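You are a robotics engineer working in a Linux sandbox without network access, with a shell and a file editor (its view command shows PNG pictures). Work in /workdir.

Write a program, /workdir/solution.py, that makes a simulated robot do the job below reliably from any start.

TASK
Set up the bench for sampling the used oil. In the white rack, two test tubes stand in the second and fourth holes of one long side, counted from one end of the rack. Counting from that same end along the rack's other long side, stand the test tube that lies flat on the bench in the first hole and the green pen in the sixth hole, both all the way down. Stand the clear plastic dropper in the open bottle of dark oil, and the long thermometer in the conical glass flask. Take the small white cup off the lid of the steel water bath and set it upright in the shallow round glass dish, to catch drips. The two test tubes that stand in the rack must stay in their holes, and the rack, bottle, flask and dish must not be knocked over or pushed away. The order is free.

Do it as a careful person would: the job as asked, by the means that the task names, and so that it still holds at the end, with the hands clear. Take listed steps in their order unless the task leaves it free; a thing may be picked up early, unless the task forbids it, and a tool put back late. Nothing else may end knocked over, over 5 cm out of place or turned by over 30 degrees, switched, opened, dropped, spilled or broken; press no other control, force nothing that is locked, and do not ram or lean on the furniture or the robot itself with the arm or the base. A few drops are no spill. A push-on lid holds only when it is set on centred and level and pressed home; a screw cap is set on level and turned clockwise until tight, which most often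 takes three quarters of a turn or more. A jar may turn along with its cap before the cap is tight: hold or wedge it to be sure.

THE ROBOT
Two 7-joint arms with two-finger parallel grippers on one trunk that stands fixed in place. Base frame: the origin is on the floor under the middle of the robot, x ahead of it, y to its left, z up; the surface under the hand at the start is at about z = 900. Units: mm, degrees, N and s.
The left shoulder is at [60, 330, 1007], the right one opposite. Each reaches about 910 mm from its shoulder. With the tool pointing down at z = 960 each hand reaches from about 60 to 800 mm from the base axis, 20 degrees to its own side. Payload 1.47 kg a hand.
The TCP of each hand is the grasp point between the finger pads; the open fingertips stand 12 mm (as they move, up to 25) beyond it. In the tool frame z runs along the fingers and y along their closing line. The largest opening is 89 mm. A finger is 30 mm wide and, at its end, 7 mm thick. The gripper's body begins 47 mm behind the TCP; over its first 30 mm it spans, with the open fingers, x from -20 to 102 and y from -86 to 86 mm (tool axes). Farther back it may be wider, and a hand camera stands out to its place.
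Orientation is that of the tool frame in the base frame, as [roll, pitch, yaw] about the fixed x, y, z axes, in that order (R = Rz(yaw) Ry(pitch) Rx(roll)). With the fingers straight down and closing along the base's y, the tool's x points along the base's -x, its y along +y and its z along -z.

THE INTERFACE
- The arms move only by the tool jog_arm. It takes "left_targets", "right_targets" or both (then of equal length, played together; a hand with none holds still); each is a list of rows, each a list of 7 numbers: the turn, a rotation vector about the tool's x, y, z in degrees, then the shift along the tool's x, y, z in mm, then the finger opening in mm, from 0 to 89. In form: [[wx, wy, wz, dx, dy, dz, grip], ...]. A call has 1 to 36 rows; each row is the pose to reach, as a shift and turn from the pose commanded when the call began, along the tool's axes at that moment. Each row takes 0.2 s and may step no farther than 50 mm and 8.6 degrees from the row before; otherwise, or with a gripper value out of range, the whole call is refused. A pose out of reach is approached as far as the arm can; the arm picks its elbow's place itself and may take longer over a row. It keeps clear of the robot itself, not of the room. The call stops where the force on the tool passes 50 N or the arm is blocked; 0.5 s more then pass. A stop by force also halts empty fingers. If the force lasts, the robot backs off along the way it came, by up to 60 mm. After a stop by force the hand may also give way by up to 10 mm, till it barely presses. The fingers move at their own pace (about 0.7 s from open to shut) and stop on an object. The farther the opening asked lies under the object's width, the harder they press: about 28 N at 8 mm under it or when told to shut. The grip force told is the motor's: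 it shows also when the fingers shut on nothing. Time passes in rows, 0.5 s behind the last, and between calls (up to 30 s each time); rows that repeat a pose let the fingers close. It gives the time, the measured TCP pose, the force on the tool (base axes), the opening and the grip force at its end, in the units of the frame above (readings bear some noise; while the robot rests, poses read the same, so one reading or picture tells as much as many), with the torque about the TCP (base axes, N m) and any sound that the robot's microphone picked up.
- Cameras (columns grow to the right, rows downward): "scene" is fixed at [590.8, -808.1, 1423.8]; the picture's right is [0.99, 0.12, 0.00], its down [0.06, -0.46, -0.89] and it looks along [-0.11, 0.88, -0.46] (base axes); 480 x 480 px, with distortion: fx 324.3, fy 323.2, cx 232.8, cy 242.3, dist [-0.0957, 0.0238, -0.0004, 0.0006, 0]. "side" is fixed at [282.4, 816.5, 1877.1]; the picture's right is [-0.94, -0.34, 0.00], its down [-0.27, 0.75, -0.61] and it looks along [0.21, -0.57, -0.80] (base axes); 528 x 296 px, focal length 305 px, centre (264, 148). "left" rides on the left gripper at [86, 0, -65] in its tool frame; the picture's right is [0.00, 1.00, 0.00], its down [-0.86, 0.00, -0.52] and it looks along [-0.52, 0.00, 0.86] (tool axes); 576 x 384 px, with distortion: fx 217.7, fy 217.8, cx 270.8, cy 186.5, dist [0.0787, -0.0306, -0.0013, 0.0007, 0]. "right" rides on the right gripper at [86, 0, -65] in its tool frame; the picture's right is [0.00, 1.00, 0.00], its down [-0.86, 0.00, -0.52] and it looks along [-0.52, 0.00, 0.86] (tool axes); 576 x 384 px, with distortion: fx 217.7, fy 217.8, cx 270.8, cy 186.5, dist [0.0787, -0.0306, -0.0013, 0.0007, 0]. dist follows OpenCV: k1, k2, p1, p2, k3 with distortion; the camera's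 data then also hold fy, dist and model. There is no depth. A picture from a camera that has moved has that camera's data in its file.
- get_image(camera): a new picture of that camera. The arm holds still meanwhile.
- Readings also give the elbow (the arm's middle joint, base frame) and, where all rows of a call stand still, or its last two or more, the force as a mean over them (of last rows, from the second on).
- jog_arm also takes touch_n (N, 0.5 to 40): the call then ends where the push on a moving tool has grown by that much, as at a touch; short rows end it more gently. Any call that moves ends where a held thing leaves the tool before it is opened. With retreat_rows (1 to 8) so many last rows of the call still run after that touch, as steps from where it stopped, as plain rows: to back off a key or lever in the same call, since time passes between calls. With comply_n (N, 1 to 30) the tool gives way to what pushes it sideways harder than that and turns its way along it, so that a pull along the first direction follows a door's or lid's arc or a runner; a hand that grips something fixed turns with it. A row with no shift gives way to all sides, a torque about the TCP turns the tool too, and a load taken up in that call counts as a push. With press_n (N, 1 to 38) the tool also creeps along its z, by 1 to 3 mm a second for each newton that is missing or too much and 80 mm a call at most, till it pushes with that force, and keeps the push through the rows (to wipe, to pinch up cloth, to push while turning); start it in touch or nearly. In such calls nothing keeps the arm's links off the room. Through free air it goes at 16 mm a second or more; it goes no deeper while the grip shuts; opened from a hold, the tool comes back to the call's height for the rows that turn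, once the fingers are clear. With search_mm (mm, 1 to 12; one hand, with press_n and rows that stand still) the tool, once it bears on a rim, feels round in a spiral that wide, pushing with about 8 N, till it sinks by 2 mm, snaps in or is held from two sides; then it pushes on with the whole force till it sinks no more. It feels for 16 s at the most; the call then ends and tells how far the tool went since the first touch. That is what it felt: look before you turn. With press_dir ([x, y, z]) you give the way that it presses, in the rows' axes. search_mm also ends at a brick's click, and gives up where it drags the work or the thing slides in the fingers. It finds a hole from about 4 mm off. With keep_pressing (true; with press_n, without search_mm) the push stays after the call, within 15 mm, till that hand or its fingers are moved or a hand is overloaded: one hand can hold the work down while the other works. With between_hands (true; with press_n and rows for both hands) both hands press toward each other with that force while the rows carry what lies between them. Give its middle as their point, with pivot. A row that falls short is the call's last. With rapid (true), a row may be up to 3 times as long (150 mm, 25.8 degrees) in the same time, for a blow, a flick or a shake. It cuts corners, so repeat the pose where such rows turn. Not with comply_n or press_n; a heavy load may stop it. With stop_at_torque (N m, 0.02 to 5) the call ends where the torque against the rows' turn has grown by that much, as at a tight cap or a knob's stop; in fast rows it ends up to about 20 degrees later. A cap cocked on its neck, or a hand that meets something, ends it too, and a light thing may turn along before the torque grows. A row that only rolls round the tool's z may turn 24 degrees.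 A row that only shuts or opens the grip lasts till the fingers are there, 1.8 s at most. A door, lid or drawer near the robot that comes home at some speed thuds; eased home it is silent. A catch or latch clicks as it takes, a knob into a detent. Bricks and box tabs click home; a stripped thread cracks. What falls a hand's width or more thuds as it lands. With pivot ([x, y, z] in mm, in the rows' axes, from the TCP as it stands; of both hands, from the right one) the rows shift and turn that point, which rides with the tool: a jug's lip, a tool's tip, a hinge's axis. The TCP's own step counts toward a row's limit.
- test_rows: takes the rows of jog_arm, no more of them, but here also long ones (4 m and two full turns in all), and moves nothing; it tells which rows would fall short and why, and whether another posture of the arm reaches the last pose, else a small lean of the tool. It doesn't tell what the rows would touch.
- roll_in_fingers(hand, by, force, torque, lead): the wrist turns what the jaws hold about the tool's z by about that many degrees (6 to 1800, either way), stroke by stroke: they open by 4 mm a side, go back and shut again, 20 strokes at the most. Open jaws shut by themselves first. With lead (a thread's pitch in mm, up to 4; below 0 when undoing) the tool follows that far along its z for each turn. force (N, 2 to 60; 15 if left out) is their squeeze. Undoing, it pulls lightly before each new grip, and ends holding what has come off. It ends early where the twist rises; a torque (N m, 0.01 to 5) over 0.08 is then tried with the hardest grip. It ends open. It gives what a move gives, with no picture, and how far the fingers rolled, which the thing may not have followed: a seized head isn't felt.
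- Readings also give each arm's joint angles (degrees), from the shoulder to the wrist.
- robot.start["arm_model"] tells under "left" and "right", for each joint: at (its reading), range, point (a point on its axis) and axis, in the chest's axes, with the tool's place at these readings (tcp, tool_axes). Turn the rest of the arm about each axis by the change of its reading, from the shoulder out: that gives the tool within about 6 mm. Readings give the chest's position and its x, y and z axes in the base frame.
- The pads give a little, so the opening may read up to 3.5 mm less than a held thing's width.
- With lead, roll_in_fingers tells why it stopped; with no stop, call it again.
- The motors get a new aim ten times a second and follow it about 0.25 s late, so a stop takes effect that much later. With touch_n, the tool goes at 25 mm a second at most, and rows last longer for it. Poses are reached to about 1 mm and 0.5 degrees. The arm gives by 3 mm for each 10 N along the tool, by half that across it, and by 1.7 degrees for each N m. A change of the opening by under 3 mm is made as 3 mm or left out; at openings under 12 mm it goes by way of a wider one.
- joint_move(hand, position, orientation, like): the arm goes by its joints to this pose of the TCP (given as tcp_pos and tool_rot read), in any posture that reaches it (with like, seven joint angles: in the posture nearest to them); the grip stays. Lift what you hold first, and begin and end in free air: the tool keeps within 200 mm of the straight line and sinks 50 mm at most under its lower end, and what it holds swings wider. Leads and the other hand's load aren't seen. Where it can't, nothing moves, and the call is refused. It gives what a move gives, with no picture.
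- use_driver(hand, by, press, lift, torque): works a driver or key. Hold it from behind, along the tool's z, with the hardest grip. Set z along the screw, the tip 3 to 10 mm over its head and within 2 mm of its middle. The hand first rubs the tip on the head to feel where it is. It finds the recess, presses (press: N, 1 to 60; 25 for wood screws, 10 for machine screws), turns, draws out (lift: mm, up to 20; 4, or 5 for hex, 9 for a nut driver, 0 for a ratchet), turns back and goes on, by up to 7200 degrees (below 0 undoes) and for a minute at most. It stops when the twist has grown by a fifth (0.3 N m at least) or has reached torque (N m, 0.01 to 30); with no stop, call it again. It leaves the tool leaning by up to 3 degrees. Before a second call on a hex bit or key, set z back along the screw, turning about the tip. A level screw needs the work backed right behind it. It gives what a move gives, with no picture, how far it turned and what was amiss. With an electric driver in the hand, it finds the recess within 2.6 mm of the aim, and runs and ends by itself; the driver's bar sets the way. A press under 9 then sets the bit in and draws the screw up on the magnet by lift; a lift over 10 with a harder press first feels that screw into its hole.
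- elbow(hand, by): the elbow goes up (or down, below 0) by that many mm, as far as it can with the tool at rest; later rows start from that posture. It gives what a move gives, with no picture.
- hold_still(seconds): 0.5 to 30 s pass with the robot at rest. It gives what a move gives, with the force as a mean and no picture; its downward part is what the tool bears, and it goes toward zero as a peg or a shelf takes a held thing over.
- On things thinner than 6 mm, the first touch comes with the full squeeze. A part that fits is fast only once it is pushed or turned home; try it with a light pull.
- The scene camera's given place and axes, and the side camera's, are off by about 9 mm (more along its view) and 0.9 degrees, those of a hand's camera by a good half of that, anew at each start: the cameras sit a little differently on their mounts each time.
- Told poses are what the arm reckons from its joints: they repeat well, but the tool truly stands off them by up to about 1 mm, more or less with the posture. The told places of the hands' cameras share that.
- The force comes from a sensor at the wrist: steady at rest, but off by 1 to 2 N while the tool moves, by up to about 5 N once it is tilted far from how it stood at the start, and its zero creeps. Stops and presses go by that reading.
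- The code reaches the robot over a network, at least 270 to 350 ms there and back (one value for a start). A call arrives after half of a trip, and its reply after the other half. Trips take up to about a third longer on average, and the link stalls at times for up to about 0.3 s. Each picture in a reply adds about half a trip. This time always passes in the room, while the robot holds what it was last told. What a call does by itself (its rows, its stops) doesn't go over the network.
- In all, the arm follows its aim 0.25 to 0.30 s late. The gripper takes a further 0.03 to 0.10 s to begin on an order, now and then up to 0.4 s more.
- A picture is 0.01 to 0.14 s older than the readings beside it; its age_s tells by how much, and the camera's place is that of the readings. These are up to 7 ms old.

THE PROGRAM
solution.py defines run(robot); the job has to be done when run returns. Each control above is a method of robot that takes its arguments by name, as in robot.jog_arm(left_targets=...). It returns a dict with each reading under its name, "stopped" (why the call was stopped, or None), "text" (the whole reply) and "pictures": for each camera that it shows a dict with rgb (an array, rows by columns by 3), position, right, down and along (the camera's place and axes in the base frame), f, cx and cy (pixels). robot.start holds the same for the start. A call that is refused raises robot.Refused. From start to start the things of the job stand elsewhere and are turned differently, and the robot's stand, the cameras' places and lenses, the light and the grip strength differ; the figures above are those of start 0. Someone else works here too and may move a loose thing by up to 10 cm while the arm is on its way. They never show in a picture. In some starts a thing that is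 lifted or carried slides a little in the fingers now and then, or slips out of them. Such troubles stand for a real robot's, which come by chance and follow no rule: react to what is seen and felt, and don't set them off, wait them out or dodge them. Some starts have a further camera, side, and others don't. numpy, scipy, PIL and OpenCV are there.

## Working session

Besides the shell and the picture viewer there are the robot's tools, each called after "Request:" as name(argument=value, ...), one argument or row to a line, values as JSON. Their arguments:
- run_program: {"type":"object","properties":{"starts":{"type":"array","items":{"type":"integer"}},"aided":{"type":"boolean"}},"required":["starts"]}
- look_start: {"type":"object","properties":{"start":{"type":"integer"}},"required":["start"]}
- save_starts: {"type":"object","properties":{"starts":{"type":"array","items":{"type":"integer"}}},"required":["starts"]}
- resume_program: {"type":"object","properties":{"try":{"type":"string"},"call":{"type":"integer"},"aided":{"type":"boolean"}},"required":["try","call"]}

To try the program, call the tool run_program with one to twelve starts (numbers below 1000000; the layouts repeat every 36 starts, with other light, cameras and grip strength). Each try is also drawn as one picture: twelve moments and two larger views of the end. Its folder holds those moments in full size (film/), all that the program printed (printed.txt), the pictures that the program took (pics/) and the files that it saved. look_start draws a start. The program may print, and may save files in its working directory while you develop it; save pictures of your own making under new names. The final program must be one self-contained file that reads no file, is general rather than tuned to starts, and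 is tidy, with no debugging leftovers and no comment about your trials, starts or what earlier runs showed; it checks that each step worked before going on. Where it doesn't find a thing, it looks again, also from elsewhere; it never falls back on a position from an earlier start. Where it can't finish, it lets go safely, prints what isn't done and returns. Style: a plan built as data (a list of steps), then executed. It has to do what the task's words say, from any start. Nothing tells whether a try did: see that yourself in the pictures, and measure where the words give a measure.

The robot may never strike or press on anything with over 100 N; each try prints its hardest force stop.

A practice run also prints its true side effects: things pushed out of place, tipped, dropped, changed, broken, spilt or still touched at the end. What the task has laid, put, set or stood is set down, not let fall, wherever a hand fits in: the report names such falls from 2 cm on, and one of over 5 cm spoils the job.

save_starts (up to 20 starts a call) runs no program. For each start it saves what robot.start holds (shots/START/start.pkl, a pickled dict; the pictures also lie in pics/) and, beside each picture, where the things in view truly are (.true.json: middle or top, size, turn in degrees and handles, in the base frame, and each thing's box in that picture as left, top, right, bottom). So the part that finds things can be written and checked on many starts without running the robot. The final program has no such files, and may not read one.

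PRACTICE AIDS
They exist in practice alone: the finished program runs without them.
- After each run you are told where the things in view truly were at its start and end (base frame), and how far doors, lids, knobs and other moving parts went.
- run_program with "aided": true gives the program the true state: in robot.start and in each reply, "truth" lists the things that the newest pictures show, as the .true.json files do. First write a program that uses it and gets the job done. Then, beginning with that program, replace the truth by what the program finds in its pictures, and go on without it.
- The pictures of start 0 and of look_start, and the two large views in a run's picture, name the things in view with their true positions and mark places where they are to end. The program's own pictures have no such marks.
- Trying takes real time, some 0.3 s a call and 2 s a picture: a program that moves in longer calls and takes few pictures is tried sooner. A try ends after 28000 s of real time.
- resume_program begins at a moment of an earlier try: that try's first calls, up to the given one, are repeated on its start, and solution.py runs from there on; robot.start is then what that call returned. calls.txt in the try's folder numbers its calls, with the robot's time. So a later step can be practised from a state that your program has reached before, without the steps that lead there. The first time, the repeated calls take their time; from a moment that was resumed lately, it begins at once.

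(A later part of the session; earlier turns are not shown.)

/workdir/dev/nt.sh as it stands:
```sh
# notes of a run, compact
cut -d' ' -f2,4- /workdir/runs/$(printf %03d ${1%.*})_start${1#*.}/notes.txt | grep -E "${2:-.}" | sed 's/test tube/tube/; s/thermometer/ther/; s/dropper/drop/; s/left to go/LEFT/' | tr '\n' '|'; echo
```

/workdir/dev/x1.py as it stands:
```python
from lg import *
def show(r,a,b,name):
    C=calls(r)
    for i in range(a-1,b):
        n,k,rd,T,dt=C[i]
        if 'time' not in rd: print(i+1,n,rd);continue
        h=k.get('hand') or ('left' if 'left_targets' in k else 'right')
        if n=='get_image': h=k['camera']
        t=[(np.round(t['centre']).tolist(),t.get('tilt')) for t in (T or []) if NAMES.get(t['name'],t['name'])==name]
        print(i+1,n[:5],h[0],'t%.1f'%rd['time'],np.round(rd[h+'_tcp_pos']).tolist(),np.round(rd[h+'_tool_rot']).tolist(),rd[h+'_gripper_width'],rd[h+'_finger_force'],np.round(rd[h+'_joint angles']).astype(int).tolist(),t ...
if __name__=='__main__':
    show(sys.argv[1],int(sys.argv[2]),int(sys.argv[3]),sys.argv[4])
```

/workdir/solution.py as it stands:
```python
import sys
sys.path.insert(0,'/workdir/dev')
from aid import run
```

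Request:
run_program(
  starts=[471,472,473,474,475,476,477,478,480,481,482,483],
  aided=true,
)

```text
start 471: the program ran to its end; ended at 570 s after 309 calls; force stops 0; side effects: none; picture: runs/021_start471/film.png
truly, at the start (base frame, mm): pen middle [564.0, -157.0, 905.0], turned 117.0 degrees; rk top [687.0, -174.0, 904.0], turned -150.0 degrees; dropper middle [402.0, -141.0, 907.0], turned -17.0 degrees; used engine oil bottle middle [608.0, -403.0, 966.0], turned -100.0 degrees; lab thermometer middle [369.0, -337.0, 905.0], turned 78.0 degrees; conical flask middle [843.0, -363.0, 972.0], turned -136.0 degrees; test tube middle [490.0, -20.0, 908.0], turned 137.0 degrees; rk top [817.0, -98.0, 904.0], turned -150.0 degrees; small white cup middle [569.0, 585.0, 1198.0], turned -90.0 degrees; petri dish middle [427.0, 144.0, 907.0], turned -72.0 degrees; test tube middle [809.0, -137.0, 979.0], turned 84.0 degrees; test tube middle [756.0, -167.0, 979.0], turned 84.0 degrees; warming bath return hose middle [673.0, 280.0, 1283.0]; steel bath lid middle [565.0, 410.0, 1207.0], turned -90.0 degrees; warming bath cord middle [892.0, 67.0, 1148.0]
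truly, at the end (base frame, mm): pen middle [694.0, -176.0, 972.0], turned -171.0 degrees; rk top [687.0, -174.0, 904.0], turned -150.0 degrees; dropper middle [607.0, -400.0, 981.0], turned -44.0 degrees; used engine oil bottle middle [608.0, -403.0, 966.0], turned -99.0 degrees; lab thermometer middle [854.0, -365.0, 1053.0], turned -5.0 degrees; conical flask middle [843.0, -363.0, 972.0], turned -136.0 degrees; test tube middle [812.0, -95.0, 979.0], turned 163.0 degrees; rk top [817.0, -98.0, 904.0], turned -150.0 degrees; small white cup middle [426.0, 145.0, 915.0], turned -120.0 degrees; petri dish middle [427.0, 144.0, 907.0], turned -72.0 degrees; test tube middle [809.0, -137.0, 979.0], turned 84.0 degrees; test tube middle [756.0, -167.0, 979.0], turned 84.0 degrees
truly, parts that move: warming bath switch turns from -10 (shut) to 10 (open) degrees: 10 at the start, 10 to 10 on the way, 10 at the end; warming bath socket flap turns from 0 (shut) to 115 (open) degrees: 28.3 at the start, 28.3 to 28.3 on the way, 28.3 at the end; warming bath temperature knob turns from 0 (shut) to 270 (open) degrees: 98 at the start, 98 to 98 on the way, 98 at the end; rotameter valve turns from 0 (shut) to 270 (open) degrees: 0 at the start, 0 to 0 on the way, 0 at the end; air pump knob turns from 0 (shut) to 270 (open) degrees: 0 at the start, 0 to 0 on the way, 0 at the end; centrifuge speed knob turns from 0 (shut) to 270 (open) degrees: 0 at the start, 0 to 0 on the way, 0 at the end; centrifuge lid turns from 0 (shut) to 100 (open) degrees: -0 at the start, -0 to -0 on the way, -0 at the end; centrifuge power button slides from 0 (shut) to 2 (open) mm: -0 at the start, -0 to -0 on the way, -0 at the end
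real 1467 in calls 979

start 472: the program ran to its end; ended at 711 s after 347 calls; force stops 0; side effects: none; picture: runs/021_start472/film.png
truly, at the start (base frame, mm): pen middle [566.0, -175.0, 905.0], turned -77.0 degrees; rk top [679.0, -198.0, 904.0], turned -81.0 degrees; dropper middle [451.0, -408.0, 907.0], turned -22.0 degrees; used engine oil bottle middle [464.0, -264.0, 966.0], turned -95.0 degrees; lab thermometer middle [351.0, -30.0, 905.0], turned -102.0 degrees; conical flask middle [809.0, -242.0, 972.0], turned -64.0 degrees; test tube middle [538.0, -38.0, 908.0], turned -32.0 degrees; rk top [657.0, -49.0, 904.0], turned -81.0 degrees; small white cup middle [570.0, 585.0, 1198.0], turned -90.0 degrees; petri dish middle [360.0, 411.0, 907.0], turned 87.0 degrees; test tube middle [690.0, -71.0, 979.0], turned 153.0 degrees; test tube middle [699.0, -131.0, 979.0], turned 153.0 degrees; warming bath return hose middle [673.0, 280.0, 1283.0]; steel bath lid middle [565.0, 410.0, 1207.0], turned -90.0 degrees
truly, at the end (base frame, mm): pen middle [673.0, -194.0, 969.0], turned -30.0 degrees; rk top [679.0, -198.0, 904.0], turned -81.0 degrees; dropper middle [461.0, -267.0, 981.0], turned 68.0 degrees; used engine oil bottle middle [464.0, -264.0, 966.0], turned -95.0 degrees; lab thermometer middle [746.0, -203.0, 906.0], turned 60.0 degrees; conical flask middle [810.0, -243.0, 972.0], turned -64.0 degrees; test tube middle [652.0, -47.0, 979.0], turned 161.0 degrees; rk top [657.0, -48.0, 904.0], turned -81.0 degrees; small white cup middle [360.0, 414.0, 915.0], turned 134.0 degrees; petri dish middle [360.0, 411.0, 907.0], turned 87.0 degrees; test tube middle [690.0, -71.0, 979.0], turned 150.0 degrees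; test tube middle [699.0, -130.0, 979.0], turned 150.0 degrees; air pump knob middle [418.0, 753.0, 1004.0], turned to 0.0 degrees (shut 0.0, open 270.0)
truly, parts that move: rotameter valve turns from 0 (shut) to 270 (open) degrees: 0 at the start, 0 to 0 on the way, 0 at the end; air pump knob turns from 0 (shut) to 270 (open) degrees: 0 at the start, 0 to 0 on the way, 0 at the end; centrifuge speed knob turns from 0 (shut) to 270 (open) degrees: 0 at the start, 0 to 0 on the way, 0 at the end; centrifuge lid turns from 0 (shut) to 100 (open) degrees: -0 at the start, -0 to -0 on the way, -0 at the end; centrifuge power button slides from 0 (shut) to 2 (open) mm: -0 at the start, -0 to -0 on the way, -0 at the end; warming bath socket flap turns from 0 (shut) to 115 (open) degrees: 28.3 at the start, 28.3 to 28.3 on the way, 28.3 at the end; spare socket flap turns from 0 (shut) to 115 (open) degrees: -0 at the start, -0 to -0 on the way, -0 at the end; warming bath switch turns from -10 (shut) to 10 (open) degrees: 10 at the start, 10 to 10 on the way, 10 at the end
309 v56 t579 SETBACK Setback there is no way to take the thermometer
318 v58 t608 SETBACK Setback there is no way to take the thermometer
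326 v60 t635 SETBACK Setback there is no way to take the thermometer
334 v62 t661 SETBACK Setback there is no way to take the thermometer
342 v64 t686 SETBACK Setback there is no way to take the thermometer
Not done: the thermometer in the flask (there is no way to take the thermometer).
real 1733 in calls 1139

start 473: the program ran to its end; ended at 641 s after 317 calls; force stops 0; side effects: none; picture: runs/021_start473/film.png
truly, at the start (base frame, mm): pen middle [518.0, -212.0, 905.0], turned -120.0 degrees; rk top [766.0, -187.0, 904.0], turned -26.0 degrees; dropper middle [450.0, -367.0, 907.0], turned -69.0 degrees; used engine oil bottle middle [421.0, -239.0, 966.0], turned -179.0 degrees; lab thermometer middle [354.0, -122.0, 905.0], turned 92.0 degrees; conical flask middle [806.0, -317.0, 972.0], turned -121.0 degrees; test tube middle [525.0, 25.0, 908.0], turned 99.0 degrees; rk top [630.0, -122.0, 904.0], turned -26.0 degrees; small white cup middle [570.0, 585.0, 1198.0], turned -90.0 degrees; petri dish middle [412.0, 121.0, 907.0], turned 165.0 degrees; test tube middle [667.0, -107.0, 979.0], turned -152.0 degrees; test tube middle [721.0, -133.0, 979.0], turned -152.0 degrees; warming bath return hose middle [673.0, 280.0, 1283.0]; steel bath lid middle [565.0, 410.0, 1207.0], turned -90.0 degrees
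truly, at the end (base frame, mm): pen middle [763.0, -193.0, 975.0], turned 67.0 degrees; rk top [766.0, -187.0, 904.0], turned -26.0 degrees; dropper middle [420.0, -236.0, 981.0], turned -34.0 degrees; used engine oil bottle middle [421.0, -239.0, 966.0], turned -179.0 degrees; lab thermometer middle [816.0, -320.0, 1053.0], turned -18.0 degrees; conical flask middle [806.0, -317.0, 972.0], turned -121.0 degrees; test tube middle [626.0, -125.0, 979.0], turned -127.0 degrees; rk top [630.0, -122.0, 904.0], turned -26.0 degrees; small white cup middle [411.0, 120.0, 915.0], turned -105.0 degrees; petri dish middle [412.0, 121.0, 907.0], turned 165.0 degrees; test tube middle [667.0, -107.0, 979.0], turned -152.0 degrees; test tube middle [721.0, -133.0, 979.0], turned -152.0 degrees
truly, parts that move: rotameter valve turns from 0 (shut) to 270 (open) degrees: 0 at the start, 0 to 0 on the way, 0 at the end; centrifuge speed knob turns from 0 (shut) to 270 (open) degrees: 0 at the start, 0 to 0 on the way, 0 at the end; centrifuge lid turns from 0 (shut) to 100 (open) degrees: -0 at the start, -0 to -0 on the way, -0 at the end; centrifuge power button slides from 0 (shut) to 2 (open) mm: -0 at the start, -0 to -0 on the way, -0 at the end; warming bath socket flap turns from 0 (shut) to 115 (open) degrees: 28.3 at the start, 28.3 to 28.3 on the way, 28.3 at the end; upper boss thumb screw turns from 0 (shut) to 180 (open) degrees: -0 at the start, -0 to -0 on the way, -0 at the end; upper boss wing screw turns from 0 (shut) to 180 (open) degrees: 0 at the start, 0 to 0 on the way, 0 at the end; centre boss thumb screw turns from 0 (shut) to 180 (open) degrees: -0 at the start, -0 to -0 on the way, -0 at the end
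real 1446 in calls 968

start 474: the program ran to its end; ended at 605 s after 329 calls; force stops 0; side effects: none; picture: runs/021_start474/film.png
truly, at the start (base frame, mm): pen middle [401.0, -312.0, 905.0], turned -115.0 degrees; rk top [710.0, -79.0, 904.0], turned -145.0 degrees; dropper middle [565.0, -98.0, 907.0], turned -11.0 degrees; used engine oil bottle middle [563.0, -289.0, 966.0], turned 56.0 degrees; lab thermometer middle [450.0, -33.0, 905.0], turned -87.0 degrees; conical flask middle [713.0, -276.0, 972.0], turned 99.0 degrees; test tube middle [549.0, -3.0, 908.0], turned -133.0 degrees; rk top [834.0, 7.0, 904.0], turned -145.0 degrees; small white cup middle [620.0, 685.0, 1198.0], turned -90.0 degrees; petri dish middle [523.0, 248.0, 907.0], turned -19.0 degrees; test tube middle [828.0, -32.0, 979.0], turned 89.0 degrees; test tube middle [779.0, -66.0, 979.0], turned 89.0 degrees
truly, at the end (base frame, mm): pen middle [702.0, -75.0, 973.0], turned -8.0 degrees; rk top [710.0, -79.0, 904.0], turned -146.0 degrees; dropper middle [562.0, -287.0, 981.0], turned -70.0 degrees; used engine oil bottle middle [563.0, -289.0, 966.0], turned 56.0 degrees; lab thermometer middle [702.0, -278.0, 1054.0], turned -164.0 degrees; conical flask middle [713.0, -276.0, 972.0], turned 99.0 degrees; test tube middle [830.0, 9.0, 979.0], turned 164.0 degrees; rk top [835.0, 6.0, 904.0], turned -146.0 degrees; small white cup middle [521.0, 251.0, 915.0], turned -120.0 degrees; petri dish middle [524.0, 248.0, 907.0], turned -19.0 degrees; test tube middle [829.0, -33.0, 979.0], turned 88.0 degrees; test tube middle [779.0, -67.0, 979.0], turned 88.0 degrees
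truly, parts that move: rotameter valve turns from 0 (shut) to 270 (open) degrees: 0 at the start, 0 to 0 on the way, 0 at the end; air pump knob turns from 0 (shut) to 270 (open) degrees: 0 at the start, 0 to 0 on the way, 0 at the end; centrifuge speed knob turns from 0 (shut) to 270 (open) degrees: 0 at the start, 0 to 0 on the way, 0 at the end; centrifuge power button slides from 0 (shut) to 2 (open) mm: -0 at the start, -0 to -0 on the way, -0 at the end; centrifuge lid turns from 0 (shut) to 100 (open) degrees: -0 at the start, -0 to -0 on the way, -0 at the end; warming bath socket flap turns from 0 (shut) to 115 (open) degrees: 28.3 at the start, 28.3 to 28.3 on the way, 28.3 at the end; warming bath switch turns from -10 (shut) to 10 (open) degrees: 10 at the start, 10 to 10 on the way, 10 at the end; warming bath temperature knob turns from 0 (shut) to 270 (open) degrees: 98 at the start, 98 to 98 on the way, 98 at the end
real 1444 in calls 976

start 475: the program ran to its end; ended at 643 s after 335 calls; force stops 0; side effects: none; picture: runs/021_start475/film.png
truly, at the start (base frame, mm): pen middle [648.0, -206.0, 905.0], turned 111.0 degrees; rk top [902.0, -199.0, 904.0], turned -40.0 degrees; dropper middle [555.0, -172.0, 907.0], turned -107.0 degrees; used engine oil bottle middle [651.0, -340.0, 966.0], turned 135.0 degrees; lab thermometer middle [461.0, -239.0, 905.0], turned -87.0 degrees; conical flask middle [803.0, -331.0, 972.0], turned 116.0 degrees; test tube middle [640.0, 3.0, 908.0], turned -73.0 degrees; rk top [787.0, -101.0, 904.0], turned -40.0 degrees; small white cup middle [669.0, 635.0, 1198.0], turned -90.0 degrees; petri dish middle [545.0, 163.0, 907.0], turned 33.0 degrees; test tube middle [826.0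, -97.0, 979.0], turned -166.0 degrees; test tube middle [872.0, -136.0, 979.0], turned -166.0 degrees; warming bath return hose middle [773.0, 330.0, 1283.0]
truly, at the end (base frame, mm): pen middle [894.0, -200.0, 974.0], turned -27.0 degrees; rk top [902.0, -199.0, 904.0], turned -40.0 degrees; dropper middle [650.0, -342.0, 981.0], turned 39.0 degrees; used engine oil bottle middle [651.0, -340.0, 966.0], turned 135.0 degrees; lab thermometer middle [796.0, -323.0, 1054.0], turned 139.0 degrees; conical flask middle [803.0, -331.0, 972.0], turned 116.0 degrees; test tube middle [782.0, -103.0, 979.0], turned -169.0 degrees; rk top [787.0, -101.0, 904.0], turned -40.0 degrees; small white cup middle [542.0, 163.0, 915.0], turned -151.0 degrees; petri dish middle [545.0, 163.0, 907.0], turned 33.0 degrees; test tube middle [826.0, -97.0, 979.0], turned -166.0 degrees; test tube middle [872.0, -136.0, 979.0], turned -166.0 degrees
truly, parts that move: warming bath socket flap turns from 0 (shut) to 115 (open) degrees: 28.3 at the start, 28.3 to 28.3 on the way, 28.3 at the end; air pump knob turns from 0 (shut) to 270 (open) degrees: 0 at the start, 0 to 0 on the way, 0 at the end; centrifuge speed knob turns from 0 (shut) to 270 (open) degrees: 0 at the start, 0 to 0 on the way, 0 at the end; centrifuge lid turns from 0 (shut) to 100 (open) degrees: -0 at the start, -0 to -0 on the way, -0 at the end; centrifuge power button slides from 0 (shut) to 2 (open) mm: -0 at the start, -0 to -0 on the way, -0 at the end; rotameter valve turns from 0 (shut) to 270 (open) degrees: 0 at the start, 0 to 0 on the way, 0 at the end; upper boss thumb screw turns from 0 (shut) to 180 (open) degrees: -0 at the start, -0 to -0 on the way, -0 at the end; warming bath switch turns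 from -10 (shut) to 10 (open) degrees: 10 at the start, 10 to 10 on the way, 10 at the end
real 1454 in calls 990

start 476: the program ran to its end; ended at 645 s after 332 calls; force stops 0; side effects: none; picture: runs/021_start476/film.png
truly, at the start (base frame, mm): pen middle [570.0, -153.0, 905.0], turned -162.0 degrees; rk top [750.0, -68.0, 904.0], turned -83.0 degrees; dropper middle [419.0, -413.0, 907.0], turned -107.0 degrees; used engine oil bottle middle [535.0, -346.0, 966.0], turned -16.0 degrees; lab thermometer middle [425.0, -24.0, 905.0], turned 96.0 degrees; conical flask middle [848.0, -206.0, 972.0], turned 83.0 degrees; test tube middle [662.0, 133.0, 908.0], turned -98.0 degrees; rk top [732.0, 82.0, 904.0], turned -83.0 degrees; small white cup middle [619.0, 635.0, 1198.0], turned -90.0 degrees; petri dish middle [435.0, 413.0, 907.0], turned 102.0 degrees; test tube middle [764.0, 59.0, 979.0], turned 151.0 degrees; test tube middle [771.0, -1.0, 979.0], turned 151.0 degrees; warming bath return hose middle [723.0, 330.0, 1283.0]; steel bath lid middle [615.0, 460.0, 1207.0], turned -90.0 degrees
truly, at the end (base frame, mm): pen middle [753.0, -72.0, 969.0], turned 150.0 degrees; rk top [750.0, -68.0, 904.0], turned -83.0 degrees; dropper middle [534.0, -349.0, 981.0], turned 74.0 degrees; used engine oil bottle middle [535.0, -346.0, 966.0], turned -16.0 degrees; lab thermometer middle [858.0, -209.0, 1053.0], turned -22.0 degrees; conical flask middle [848.0, -206.0, 972.0], turned 83.0 degrees; test tube middle [727.0, 78.0, 979.0], turned -144.0 degrees; rk top [732.0, 82.0, 904.0], turned -83.0 degrees; small white cup middle [432.0, 414.0, 915.0], turned 150.0 degrees; petri dish middle [435.0, 413.0, 907.0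], turned 102.0 degrees; test tube middle [764.0, 59.0, 979.0], turned 151.0 degrees; test tube middle [771.0, -1.0, 979.0], turned 151.0 degrees
truly, parts that move: centrifuge speed knob turns from 0 (shut) to 270 (open) degrees: 0 at the start, 0 to 0 on the way, 0 at the end; centrifuge lid turns from 0 (shut) to 100 (open) degrees: -0 at the start, -0 to -0 on the way, -0 at the end; centrifuge power button slides from 0 (shut) to 2 (open) mm: -0 at the start, -0 to -0 on the way, -0 at the end; rotameter valve turns from 0 (shut) to 270 (open) degrees: 0 at the start, 0 to 0 on the way, 0 at the end; air pump knob turns from 0 (shut) to 270 (open) degrees: 0 at the start, 0 to 0 on the way, 0 at the end; warming bath socket flap turns from 0 (shut) to 115 (open) degrees: 28.3 at the start, 28.3 to 28.3 on the way, 28.3 at the end; warming bath switch turns from -10 (shut) to 10 (open) degrees: 10 at the start, 10 to 10 on the way, 10 at the end; centre boss wing screw turns from 0 (shut) to 180 (open) degrees: 0 at the start, 0 to 0 on the way, 0 at the end
real 1550 in calls 1050

start 477: the program ran to its end; ended at 608 s after 315 calls; force stops 0; side effects: none; picture: runs/021_start477/film.png
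truly, at the start (base frame, mm): pen middle [685.0, -320.0, 905.0], turned -13.0 degrees; rk top [573.0, -233.0, 904.0], turned -82.0 degrees; dropper middle [438.0, -375.0, 907.0], turned -87.0 degrees; used engine oil bottle middle [512.0, -361.0, 966.0], turned 152.0 degrees; lab thermometer middle [370.0, 4.0, 905.0], turned 76.0 degrees; conical flask middle [770.0, -201.0, 972.0], turned 138.0 degrees; test tube middle [530.0, 80.0, 908.0], turned -124.0 degrees; rk top [551.0, -84.0, 904.0], turned -82.0 degrees; small white cup middle [570.0, 635.0, 1198.0], turned -90.0 degrees; petri dish middle [380.0, 270.0, 907.0], turned -163.0 degrees; test tube middle [584.0, -106.0, 979.0], turned 152.0 degrees; test tube middle [593.0, -166.0, 979.0], turned 153.0 degrees; warming bath return hose middle [673.0, 330.0, 1283.0]
truly, at the end (base frame, mm): pen middle [566.0, -228.0, 975.0], turned -13.0 degrees; rk top [573.0, -233.0, 904.0], turned -82.0 degrees; dropper middle [510.0, -358.0, 981.0], turned -75.0 degrees; used engine oil bottle middle [512.0, -361.0, 966.0], turned 152.0 degrees; lab thermometer middle [780.0, -197.0, 1053.0], turned 27.0 degrees; conical flask middle [770.0, -201.0, 972.0], turned 138.0 degrees; test tube middle [552.0, -83.0, 979.0], turned 20.0 degrees; rk top [551.0, -84.0, 904.0], turned -82.0 degrees; small white cup middle [379.0, 269.0, 915.0], turned -76.0 degrees; petri dish middle [380.0, 270.0, 907.0], turned -163.0 degrees; test tube middle [584.0, -106.0, 979.0], turned 152.0 degrees; test tube middle [593.0, -166.0, 979.0], turned 153.0 degrees
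truly, parts that move: rotameter valve turns from 0 (shut) to 270 (open) degrees: 0 at the start, 0 to 0 on the way, 0 at the end; air pump knob turns from 0 (shut) to 270 (open) degrees: 0 at the start, 0 to 0 on the way, 0 at the end; warming bath socket flap turns from 0 (shut) to 115 (open) degrees: 28.3 at the start, 28.3 to 28.3 on the way, 28.3 at the end; centrifuge speed knob turns from 0 (shut) to 270 (open) degrees: 0 at the start, 0 to 0 on the way, 0 at the end; centrifuge lid turns from 0 (shut) to 100 (open) degrees: -0 at the start, -0 to -0 on the way, -0 at the end; centrifuge power button slides from 0 (shut) to 2 (open) mm: -0 at the start, -0 to -0 on the way, -0 at the end; upper boss thumb screw turns from 0 (shut) to 180 (open) degrees: -0 at the start, -0 to -0 on the way, -0 at the end; spare socket flap turns from 0 (shut) to 115 (open) degrees: -0 at the start, -0 to -0 on the way, -0 at the end
real 1486 in calls 967

start 478: the program ran to its end; ended at 558 s after 297 calls; force stops 0; side effects: none; picture: runs/021_start478/film.png
truly, at the start (base frame, mm): pen middle [586.0, -127.0, 905.0], turned 122.0 degrees; rk top [812.0, -89.0, 904.0], turned -23.0 degrees; dropper middle [446.0, -329.0, 907.0], turned 96.0 degrees; used engine oil bottle middle [607.0, -330.0, 966.0], turned 151.0 degrees; lab thermometer middle [399.0, 7.0, 905.0], turned 97.0 degrees; conical flask middle [939.0, -280.0, 972.0], turned -167.0 degrees; test tube middle [480.0, 192.0, 908.0], turned -61.0 degrees; rk top [673.0, -31.0, 904.0], turned -23.0 degrees; small white cup middle [619.0, 635.0, 1198.0], turned -90.0 degrees; petri dish middle [459.0, 392.0, 907.0], turned 10.0 degrees; test tube middle [709.0, -14.0, 979.0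], turned -149.0 degrees; test tube middle [765.0, -38.0, 979.0], turned -149.0 degrees
truly, at the end (base frame, mm): pen middle [806.0, -92.0, 972.0], turned 5.0 degrees; rk top [812.0, -89.0, 904.0], turned -23.0 degrees; dropper middle [609.0, -333.0, 981.0], turned -41.0 degrees; used engine oil bottle middle [607.0, -330.0, 966.0], turned 151.0 degrees; lab thermometer middle [929.0, -277.0, 1047.0], turned 162.0 degrees; conical flask middle [939.0, -280.0, 972.0], turned -167.0 degrees; test tube middle [671.0, -30.0, 979.0], turned 151.0 degrees; rk top [673.0, -31.0, 904.0], turned -23.0 degrees; small white cup middle [459.0, 394.0, 915.0], turned 164.0 degrees; petri dish middle [459.0, 392.0, 907.0], turned 10.0 degrees; test tube middle [709.0, -14.0, 979.0], turned -149.0 degrees; test tube middle [765.0, -38.0, 979.0], turned -149.0 degrees
truly, parts that move: warming bath switch turns from -10 (shut) to 10 (open) degrees: 10 at the start, 10 to 10 on the way, 10 at the end; warming bath temperature knob turns from 0 (shut) to 270 (open) degrees: 98 at the start, 98 to 98 on the way, 98 at the end; rotameter valve turns from 0 (shut) to 270 (open) degrees: 0 at the start, 0 to 0 on the way, 0 at the end; air pump knob turns from 0 (shut) to 270 (open) degrees: 0 at the start, 0 to 0 on the way, 0 at the end; centrifuge speed knob turns from 0 (shut) to 270 (open) degrees: 0 at the start, 0 to 0 on the way, 0 at the end; centrifuge power button slides from 0 (shut) to 2 (open) mm: -0 at the start, -0 to -0 on the way, -0 at the end; centrifuge lid turns from 0 (shut) to 100 (open) degrees: -0 at the start, -0 to -0 on the way, -0 at the end; warming bath socket flap turns from 0 (shut) to 115 (open) degrees: 28.3 at the start, 28.3 to 28.3 on the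 way, 28.3 at the end
real 1451 in calls 990

start 480: the program ran to its end; ended at 547 s after 288 calls; force stops 0; side effects: none; picture: runs/021_start480/film.png
truly, at the start (base frame, mm): pen middle [588.0, -188.0, 905.0], turned 151.0 degrees; rk top [730.0, -198.0, 904.0], turned -98.0 degrees; dropper middle [423.0, -332.0, 907.0], turned -16.0 degrees; used engine oil bottle middle [655.0, -323.0, 966.0], turned 135.0 degrees; lab thermometer middle [445.0, 53.0, 905.0], turned 98.0 degrees; conical flask middle [867.0, -293.0, 972.0], turned 6.0 degrees; test tube middle [517.0, 85.0, 908.0], turned -99.0 degrees; rk top [750.0, -48.0, 904.0], turned -98.0 degrees; petri dish middle [413.0, 433.0, 907.0], turned -26.0 degrees; test tube middle [775.0, -79.0, 979.0], turned 136.0 degrees; test tube middle [767.0, -138.0, 979.0], turned 136.0 degrees; warming bath return hose middle [723.0, 330.0, 1283.0]; steel bath lid middle [615.0, 460.0, 1207.0], turned -90.0 degrees
truly, at the end (base frame, mm): pen middle [723.0, -197.0, 975.0], turned 9.0 degrees; rk top [730.0, -198.0, 904.0], turned -98.0 degrees; dropper middle [653.0, -324.0, 981.0], turned 45.0 degrees; used engine oil bottle middle [655.0, -323.0, 966.0], turned 135.0 degrees; lab thermometer middle [877.0, -296.0, 1054.0], turned -8.0 degrees; conical flask middle [867.0, -293.0, 972.0], turned 6.0 degrees; test tube middle [745.0, -45.0, 979.0], turned 154.0 degrees; rk top [750.0, -48.0, 904.0], turned -98.0 degrees; small white cup middle [413.0, 433.0, 915.0], turned -178.0 degrees; petri dish middle [413.0, 433.0, 907.0], turned -26.0 degrees; test tube middle [775.0, -79.0, 979.0], turned 136.0 degrees; test tube middle [767.0, -138.0, 979.0], turned 136.0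 degrees
truly, parts that move: rotameter valve turns from 0 (shut) to 270 (open) degrees: 0 at the start, 0 to 0 on the way, 0 at the end; air pump knob turns from 0 (shut) to 270 (open) degrees: 0 at the start, 0 to 0 on the way, 0 at the end; centrifuge speed knob turns from 0 (shut) to 270 (open) degrees: 0 at the start, 0 to 0 on the way, 0 at the end; centrifuge lid turns from 0 (shut) to 100 (open) degrees: -0 at the start, -0 to -0 on the way, -0 at the end; centrifuge power button slides from 0 (shut) to 2 (open) mm: -0 at the start, -0 to -0 on the way, -0 at the end; warming bath socket flap turns from 0 (shut) to 115 (open) degrees: 28.3 at the start, 28.3 to 28.3 on the way, 28.3 at the end; spare socket flap turns from 0 (shut) to 115 (open) degrees: -0 at the start, -0 to -0 on the way, -0 at the end; warming bath switch turns from -10 (shut) to 10 (open) degrees: 10 at the start, 10 to 10 on the way, 10 at the end
real 1213 in calls 888

start 481: the program ran to its end; ended at 585 s after 312 calls; force stops 0; side effects: none; picture: runs/021_start481/film.png
truly, at the start (base frame, mm): pen middle [579.0, -279.0, 905.0], turned -173.0 degrees; rk top [800.0, -115.0, 904.0], turned -24.0 degrees; dropper middle [517.0, -198.0, 907.0], turned 31.0 degrees; used engine oil bottle middle [872.0, -208.0, 966.0], turned -71.0 degrees; lab thermometer middle [420.0, 34.0, 905.0], turned -85.0 degrees; conical flask middle [715.0, -293.0, 972.0], turned -103.0 degrees; test tube middle [521.0, -5.0, 908.0], turned 97.0 degrees; rk top [661.0, -55.0, 904.0], turned -24.0 degrees; small white cup middle [620.0, 685.0, 1198.0], turned -90.0 degrees; petri dish middle [405.0, 430.0, 907.0], turned -119.0 degrees; test tube middle [698.0,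 -39.0, 979.0], turned -150.0 degrees; test tube middle [753.0, -63.0, 979.0], turned -150.0 degrees
truly, at the end (base frame, mm): pen middle [792.0, -119.0, 975.0], turned 15.0 degrees; rk top [800.0, -115.0, 904.0], turned -24.0 degrees; dropper middle [869.0, -207.0, 981.0], turned 11.0 degrees; used engine oil bottle middle [872.0, -208.0, 966.0], turned -71.0 degrees; lab thermometer middle [725.0, -298.0, 1054.0], turned -27.0 degrees; conical flask middle [715.0, -293.0, 972.0], turned -103.0 degrees; test tube middle [657.0, -58.0, 979.0], turned -153.0 degrees; rk top [661.0, -55.0, 904.0], turned -24.0 degrees; small white cup middle [403.0, 430.0, 915.0], turned 135.0 degrees; petri dish middle [405.0, 430.0, 907.0], turned -119.0 degrees; test tube middle [698.0, -39.0, 979.0], turned -150.0 degrees; test tube middle [753.0, -63.0, 979.0], turned -150.0 degrees
truly, parts that move: warming bath socket flap turns from 0 (shut) to 115 (open) degrees: 28.3 at the start, 28.3 to 28.3 on the way, 28.3 at the end; warming bath switch turns from -10 (shut) to 10 (open) degrees: 10 at the start, 10 to 10 on the way, 10 at the end; warming bath temperature knob turns from 0 (shut) to 270 (open) degrees: 98 at the start, 98 to 98 on the way, 98 at the end; rotameter valve turns from 0 (shut) to 270 (open) degrees: 0 at the start, 0 to 0 on the way, 0 at the end; air pump knob turns from 0 (shut) to 270 (open) degrees: 0 at the start, 0 to 0 on the way, 0 at the end; centrifuge speed knob turns from 0 (shut) to 270 (open) degrees: 0 at the start, 0 to 0 on the way, 0 at the end; centrifuge lid turns from 0 (shut) to 100 (open) degrees: -0 at the start, -0 to -0 on the way, -0 at the end; centrifuge power button slides from 0 (shut) to 2 (open) mm: -0 at the start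, -0 to -0 on the way, -0 at the end
real 1352 in calls 925

start 482: the program ran to its end; ended at 605 s after 322 calls; force stops 0; side effects: none; picture: runs/021_start482/film.png
truly, at the start (base frame, mm): pen middle [746.0, -338.0, 905.0], turned 0.0 degrees; rk top [630.0, -175.0, 904.0], turned -109.0 degrees; dropper middle [425.0, -432.0, 907.0], turned -37.0 degrees; used engine oil bottle middle [750.0, -412.0, 966.0], turned -176.0 degrees; lab thermometer middle [480.0, -231.0, 905.0], turned -56.0 degrees; conical flask middle [945.0, -263.0, 972.0], turned -30.0 degrees; test tube middle [576.0, 104.0, 908.0], turned -116.0 degrees; rk top [680.0, -33.0, 904.0], turned -109.0 degrees; small white cup middle [620.0, 585.0, 1198.0], turned -90.0 degrees; petri dish middle [443.0, 390.0, 907.0], turned -33.0 degrees; test tube middle [698.0, -67.0, 979.0], turned 125.0 degrees; test tube middle [678.0, -124.0, 979.0], turned 125.0 degrees; warming bath return hose middle [723.0, 280.0, 1283.0]; test tube rack middle [670.0, -109.0, 937.0], turned -109.0 degrees; steel bath lid middle [615.0, 410.0, 1207.0], turned -90.0 degrees
truly, at the end (base frame, mm): pen middle [634.0, -172.0, 972.0], turned -147.0 degrees; rk top [630.0, -175.0, 904.0], turned -109.0 degrees; dropper middle [748.0, -412.0, 981.0], turned -19.0 degrees; used engine oil bottle middle [750.0, -412.0, 966.0], turned -176.0 degrees; lab thermometer middle [934.0, -265.0, 1047.0], turned -174.0 degrees; conical flask middle [945.0, -263.0, 972.0], turned -30.0 degrees; test tube middle [674.0, -33.0, 979.0], turned -171.0 degrees; rk top [680.0, -33.0, 904.0], turned -109.0 degrees; small white cup middle [441.0, 390.0, 915.0], turned 149.0 degrees; petri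 dish middle [443.0, 390.0, 907.0], turned -33.0 degrees; test tube middle [699.0, -68.0, 979.0], turned 125.0 degrees; test tube middle [679.0, -124.0, 979.0], turned 125.0 degrees
truly, parts that move: warming bath socket flap turns from 0 (shut) to 115 (open) degrees: 28.3 at the start, 28.3 to 28.3 on the way, 28.3 at the end; air pump knob turns from 0 (shut) to 270 (open) degrees: 0 at the start, 0 to 0 on the way, 0 at the end; centrifuge speed knob turns from 0 (shut) to 270 (open) degrees: 0 at the start, 0 to 0 on the way, 0 at the end; centrifuge lid turns from 0 (shut) to 100 (open) degrees: -0 at the start, -0 to -0 on the way, -0 at the end; centrifuge power button slides from 0 (shut) to 2 (open) mm: -0 at the start, -0 to -0 on the way, -0 at the end; warming bath switch turns from -10 (shut) to 10 (open) degrees: 10 at the start, 10 to 10 on the way, 10 at the end; warming bath set key slides from 0 (shut) to 2 (open) mm: -0 at the start, -0 to -0 on the way, -0 at the end; rotameter valve turns from 0 (shut) to 270 (open) degrees: 0 at the start, 0 to 0 on the way, 0 at the end
real 1562 in calls 1017

start 483: the program ran to its end; ended at 554 s after 289 calls; force stops 0; side effects: none; picture: runs/021_start483/film.png
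truly, at the start (base frame, mm): pen middle [532.0, 110.0, 905.0], turned 176.0 degrees; rk top [685.0, 473.0, 904.0], turned -74.0 degrees; dropper middle [602.0, 164.0, 907.0], turned -35.0 degrees; used engine oil bottle middle [637.0, 345.0, 966.0], turned 145.0 degrees; lab thermometer middle [332.0, 292.0, 905.0], turned 180.0 degrees; conical flask middle [801.0, 110.0, 972.0], turned 91.0 degrees; test tube middle [530.0, 526.0, 908.0], turned -49.0 degrees; rk top [644.0, 619.0, 904.0], turned -74.0 degrees; small white cup middle [59.0, 816.0, 1198.0], turned -45.0 degrees; petri dish middle [66.0, 542.0, 907.0], turned 82.0 degrees; test tube middle [679.0, 601.0, 979.0], turned 160.0 degrees; test tube middle [696.0, 543.0, 979.0], turned 160.0 degrees; warming bath return hose middle [348.0, 674.0, 1283.0]; steel bath lid middle [180.0, 689.0, 1207.0], turned -45.0 degrees
truly, at the end (base frame, mm): pen middle [676.0, 477.0, 975.0], turned -16.0 degrees; rk top [685.0, 473.0, 904.0], turned -74.0 degrees; dropper middle [633.0, 344.0, 981.0], turned 18.0 degrees; used engine oil bottle middle [637.0, 345.0, 966.0], turned 145.0 degrees; lab thermometer middle [790.0, 109.0, 1053.0], turned -166.0 degrees; conical flask middle [801.0, 110.0, 972.0], turned 91.0 degrees; test tube middle [640.0, 615.0, 979.0], turned -135.0 degrees; rk top [644.0, 619.0, 904.0], turned -74.0 degrees; small white cup middle [63.0, 542.0, 915.0], turned 179.0 degrees; petri dish middle [66.0, 542.0, 907.0], turned 82.0 degrees; test tube middle [679.0, 601.0, 979.0], turned 160.0 degrees; test tube middle [696.0, 543.0, 979.0], turned 160.0 degrees; steel bath lid middle [180.0, 689.0, 1207.0], turned -45.0 degrees; warming bath return hose middle [348.0, 674.0, 1283.0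]; rotameter valve middle [5.0, 858.0, 1288.0], turned to 0.0 degrees (shut 0.0, open 270.0)
truly, parts that move: warming bath socket flap turns from 0 (shut) to 115 (open) degrees: 28.3 at the start, 28.3 to 28.3 on the way, 28.3 at the end; centrifuge lid turns from 0 (shut) to 100 (open) degrees: -0 at the start, -0 to -0 on the way, -0 at the end; centrifuge speed knob turns from 0 (shut) to 270 (open) degrees: 0 at the start, 0 to 0 on the way, 0 at the end; rotameter valve turns from 0 (shut) to 270 (open) degrees: 0 at the start, 0 to 0 on the way, 0 at the end; air pump knob turns from 0 (shut) to 270 (open) degrees: 0 at the start, 0 to 0 on the way, 0 at the end; centrifuge power button slides from 0 (shut) to 2 (open) mm: -0 at the start, -0 to -0 on the way, -0 at the end; spare socket flap turns from 0 (shut) to 115 (open) degrees: -0 at the start, -0 to -0 on the way, -0 at the end; warming bath switch turns from -10 (shut) to 10 (open) degrees: 10 at the start, 10 to 10 on the way, 10 at the end
real 1460 in calls 976
```

```bash
cd /workdir/dev; sh nt.sh 21.472 "therm|STOP|flask" | cut -c1-1300; for s in 471 473 474 475 476 477 478 480 481 482 483; do echo -n "$s: "; sh nt.sh 21.$s "STOP|SETB|missed|left to go [a-z ]+ (-?[1-9]|0.00 -?[0-9][0-9]\.)" | cut -c1-200; done; n=$(grep "left the tool" ../runs/021_start472/notes.txt | head -1 | cut -d' ' -f1); python x1.py 21.472 $((n-11)) $((n+2)) thermometer
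```

```text
v17 flask e2.0 0.48 1.0|v17 ther e-3,1.2,-0d 0.73 0.19|v19 over flask 0.54 0.54|v27 over flask 0.53 0.53|v29 STOP stopped (right hand): the held thing left the tool; the commanded pose is now the measured one|v33 over flask 0.54 0.54|v52 grasp ther 18.4 right g195 p12|v53 lies ther e-2,0.7,-1d 0.91|v54 lies ther e-2,0.7,-1d 0.84|v54 grip ther -1.3 10.9|v54 STOP stopped (right hand): the held thing left the tool; the commanded pose is now the measured one|v56 ther e1,3.3,-0d 0.72 0.25|v56 grasp ther inf None None|v56 shift ther inf None None|v56 SETBACK Setback there is no way to take the ther|v58 ther e1,1.3,-0d 0.82 0.41|v58 grasp ther inf None None|v58 shift ther inf None None|v58 SETBACK Setback there is no way to take the ther|v60 ther e1,1.5,-0d 0.87 0.43|v60 grasp ther inf None None|v60 shift ther inf None None|v60 SETBACK Setback there is no way to take the ther|v62 ther e-0,1.2,-0d 0.87 0.49|v62 grasp ther inf None None|v62 shift ther inf None None|v62 SETBACK Setback there is no way to take the ther|v64 ther e-0,1.6,-0d 0.86 0.42|v64 grasp ther inf None None|v64 shift ther inf None None|v64 SETBACK Setback there is no way to take the ther|
471: v49 LEFT cup -1.0|
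473: v46 LEFT cup -2.0|
474: v24 LEFT tube 0.00 61.2|v25 LEFT tube 6.0 58.5|v26 LEFT tube 12.0 -9.2|v32 STOP stopped in row 7 (right hand): the held thing left the tool; the commanded pose is now the measured one|v32 SETBACK Drop
475: v52 LEFT cup -1.9|
476: 
477: v46 LEFT cup -1.6|
478: v35 STOP stopped (right hand): the held thing left the tool; the commanded pose is now the measured one|v35 SETBACK Dropped stopped (right hand): the held thing left the tool; the commanded pose is no
480: v48 LEFT cup -1.6|
481: v47 LEFT cup -1.2|
482: v53 LEFT cup -1.3|
483: v40 LEFT drop 9.0 0.18|v46 LEFT cup -1.5|
138 joint r t269.9 [613.0, -144.0, 1085.0] [163.0, -5.0, 69.0] 31.9 0.1 [1, 8, 23, 93, -13, 64, -42] [([351.0, -30.0, 905.0], 0)]  
139 joint r t271.3 [575.0, -141.0, 1088.0] [172.0, 8.0, 86.0] 31.9 0.1 [-1, 12, 30, 85, -17, 82, -56] [([351.0, -30.0, 905.0], 0)]  
140 joint r t272.7 [559.0, -137.0, 1094.0] [180.0, 12.0, 102.0] 31.9 0.0 [-4, 17, 39, 78, -22, 92, -69] [([351.0, -30.0, 905.0], 0)]  
141 get_image {'stopped': None, 'text': 'taken', 'taken': ''}
142 jog_a r t275.5 [559.0, -140.0, 959.0] [180.0, 12.0, 102.0] 31.9 0.1 [-6, 18, 37, 99, -23, 72, -64] [([351.0, -30.0, 905.0], 0)]  
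143 get_image {'stopped': None, 'text': 'taken', 'taken': ''}
144 jog_a r t277.4 [560.0, -141.0, 935.0] [-180.0, 12.0, 102.0] 31.9 0.1 [-6, 19, 36, 101, -24, 68, -64] [([351.0, -30.0, 905.0], 0)]  
145 jog_a r t279.4 [560.0, -141.0, 927.0] [180.0, 12.0, 102.0] 31.9 0.4 [-6, 20, 36, 102, -25, 67, -63] [([351.0, -30.0, 905.0], 0)] stopped in row 4 (right hand): 
146 jog_a r t281.2 [560.0, -141.0, 928.0] [180.0, 12.0, 102.0] 12.0 28.0 [-6, 20, 36, 102, -25, 67, -63] [([351.0, -30.0, 905.0], 0)]  
147 jog_a r t283.8 [559.0, -138.0, 1093.0] [180.0, 12.0, 102.0] 12.0 28.0 [-3, 17, 37, 78, -21, 92, -69] [([351.0, -30.0, 905.0], 0)]  
148 joint r t286.3 [608.0, -278.0, 1170.0] [171.0, 5.0, 70.0] 12.0 27.6 [-8, 15, 22, 67, -14, 94, -58] [([351.0, -30.0, 905.0], 0)]  
149 joint r t287.7 [608.0, -242.0, 1156.0] [172.0, -1.0, 68.0] 0.0 22.7 [-8, 13, 23, 73, -9, 88, -55] [([351.0, -30.0, 905.0], 0)] stopped (right hand): the held 
150 hold_ r t289.6 [609.0, -244.0, 1156.0] [171.0, -1.0, 68.0] 0.0 23.0 [-8, 13, 23, 73, -9, 88, -55] [([351.0, -30.0, 905.0], 0)]  
151 jog_a r t291.5 [609.0, -244.0, 1156.0] [171.0, -1.0, 68.0] 40.0 0.0 [-8, 13, 23, 73, -9, 88, -55] [([351.0, -30.0, 905.0], 0)]  
```

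```bash
cd /workdir; ls parts dev; wc -l parts/*; cat dev/build.py
```

```text
dev:
__pycache__
a.png
aid.py
b.png
b1.png
b2.png
bak
build.py
c.png
c1.py
c2.py
c3.py
c4.py
c5.py
c6.py
cal.py
cl.py
col.py
d1.py
d2.py
dr.sh
dry.py
dv.py
e1.py
e2.py
e3.py
e4.py
e5.py
e6.py
e7.py
e8.py
ed.py
ex.py
exp.py
fixlog.py
h1.py
hv.py
k0.py
layouts.pkl
lg.py
lib.py
m0.pkl
m1.py
m2.py
m3.pkl
m3.py
mont.py
mv.py
nt.sh
o1.txt
o2.txt
o9.py
old_work.txt
r0.py
r1.py
r2.py
r3.py
r4.py
r4h.py
r5.py
r6.py
r7.py
ring.npy
s1.py
s2.py
s3.py
s4.py
s5.py
s6.py
s7.py
s8.py
sh.py
stub.txt
stub_cup.txt
stub_drop.txt
sv.py
t1.py
t10.py
t11.py
t12.py
t13.py
t14.py
t15.py
t16.py
t17.py
t18.py
t2.py
t3.py
t4.py
t5.py
t6.py
t7.py
t8.py
t9.py
tab.py
tab2.py
truthy.py
u1.py
u10.py
u11.py
u12.py
u2.py
u3.py
u4.py
u5.py
u6.py
u7.py
u8.py
u9.py
vw.py
w1.py
w2.py
w3.py
w4.py
w5.py
w6.py
w7.py
w8.py
w9.py
x1.py
x2.py
x3.py
x4.py
x5.py
x6.py
x7.py
x8.py

parts:
p0_head.py
p1_kin.py
p2_space.py
p3_view.py
p4_calib.py
p5_things.py
p6_ways.py
p7_arms.py
p81_bench.py
p82_rings.py
p83_rods.py
p91_move.py
p92_find.py
p93_work.py
    13 parts/p0_head.py
   148 parts/p1_kin.py
   255 parts/p2_space.py
   236 parts/p3_view.py
   122 parts/p4_calib.py
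   175 parts/p5_things.py
   257 parts/p6_ways.py
   129 parts/p7_arms.py
    71 parts/p81_bench.py
    72 parts/p82_rings.py
   188 parts/p83_rods.py
    53 parts/p91_move.py
   250 parts/p92_find.py
   405 parts/p93_work.py
  2374 total
"""concatenate the parts into a tidy single file"""
import glob,re,ast,sys
out=[]
for f in sorted(glob.glob('/workdir/parts/p*.py')):
    t=''.join(l for l in open(f) if not re.match(r'\s*note\(',l) and '# DEV' not in l)
    out.append(t.strip('\n'))
src='\n\n\n'.join(out)+'\n'
tree=ast.parse(src)
open(sys.argv[1] if len(sys.argv)>1 else '/workdir/solution.py','w').write(src)
defs=[n.name for n in ast.walk(tree) if isinstance(n,(ast.FunctionDef,ast.ClassDef))]
defs+=[t.id for n in tree.body if isinstance(n,ast.Assign) for t0 in n.targets for t in ast.walk(t0) if isinstance(t,ast.Name)]
for d in defs:
    if len(re.findall(r'\b'+re.escape(d)+r'\b',src))<2 and not d.startswith(('make_','__')) and d!='run': print('unused',d)
L=src.split('\n');print(len(L),'lines; long:',sum(len(l)>120 for l in L),'max',max(map(len,L)))
```

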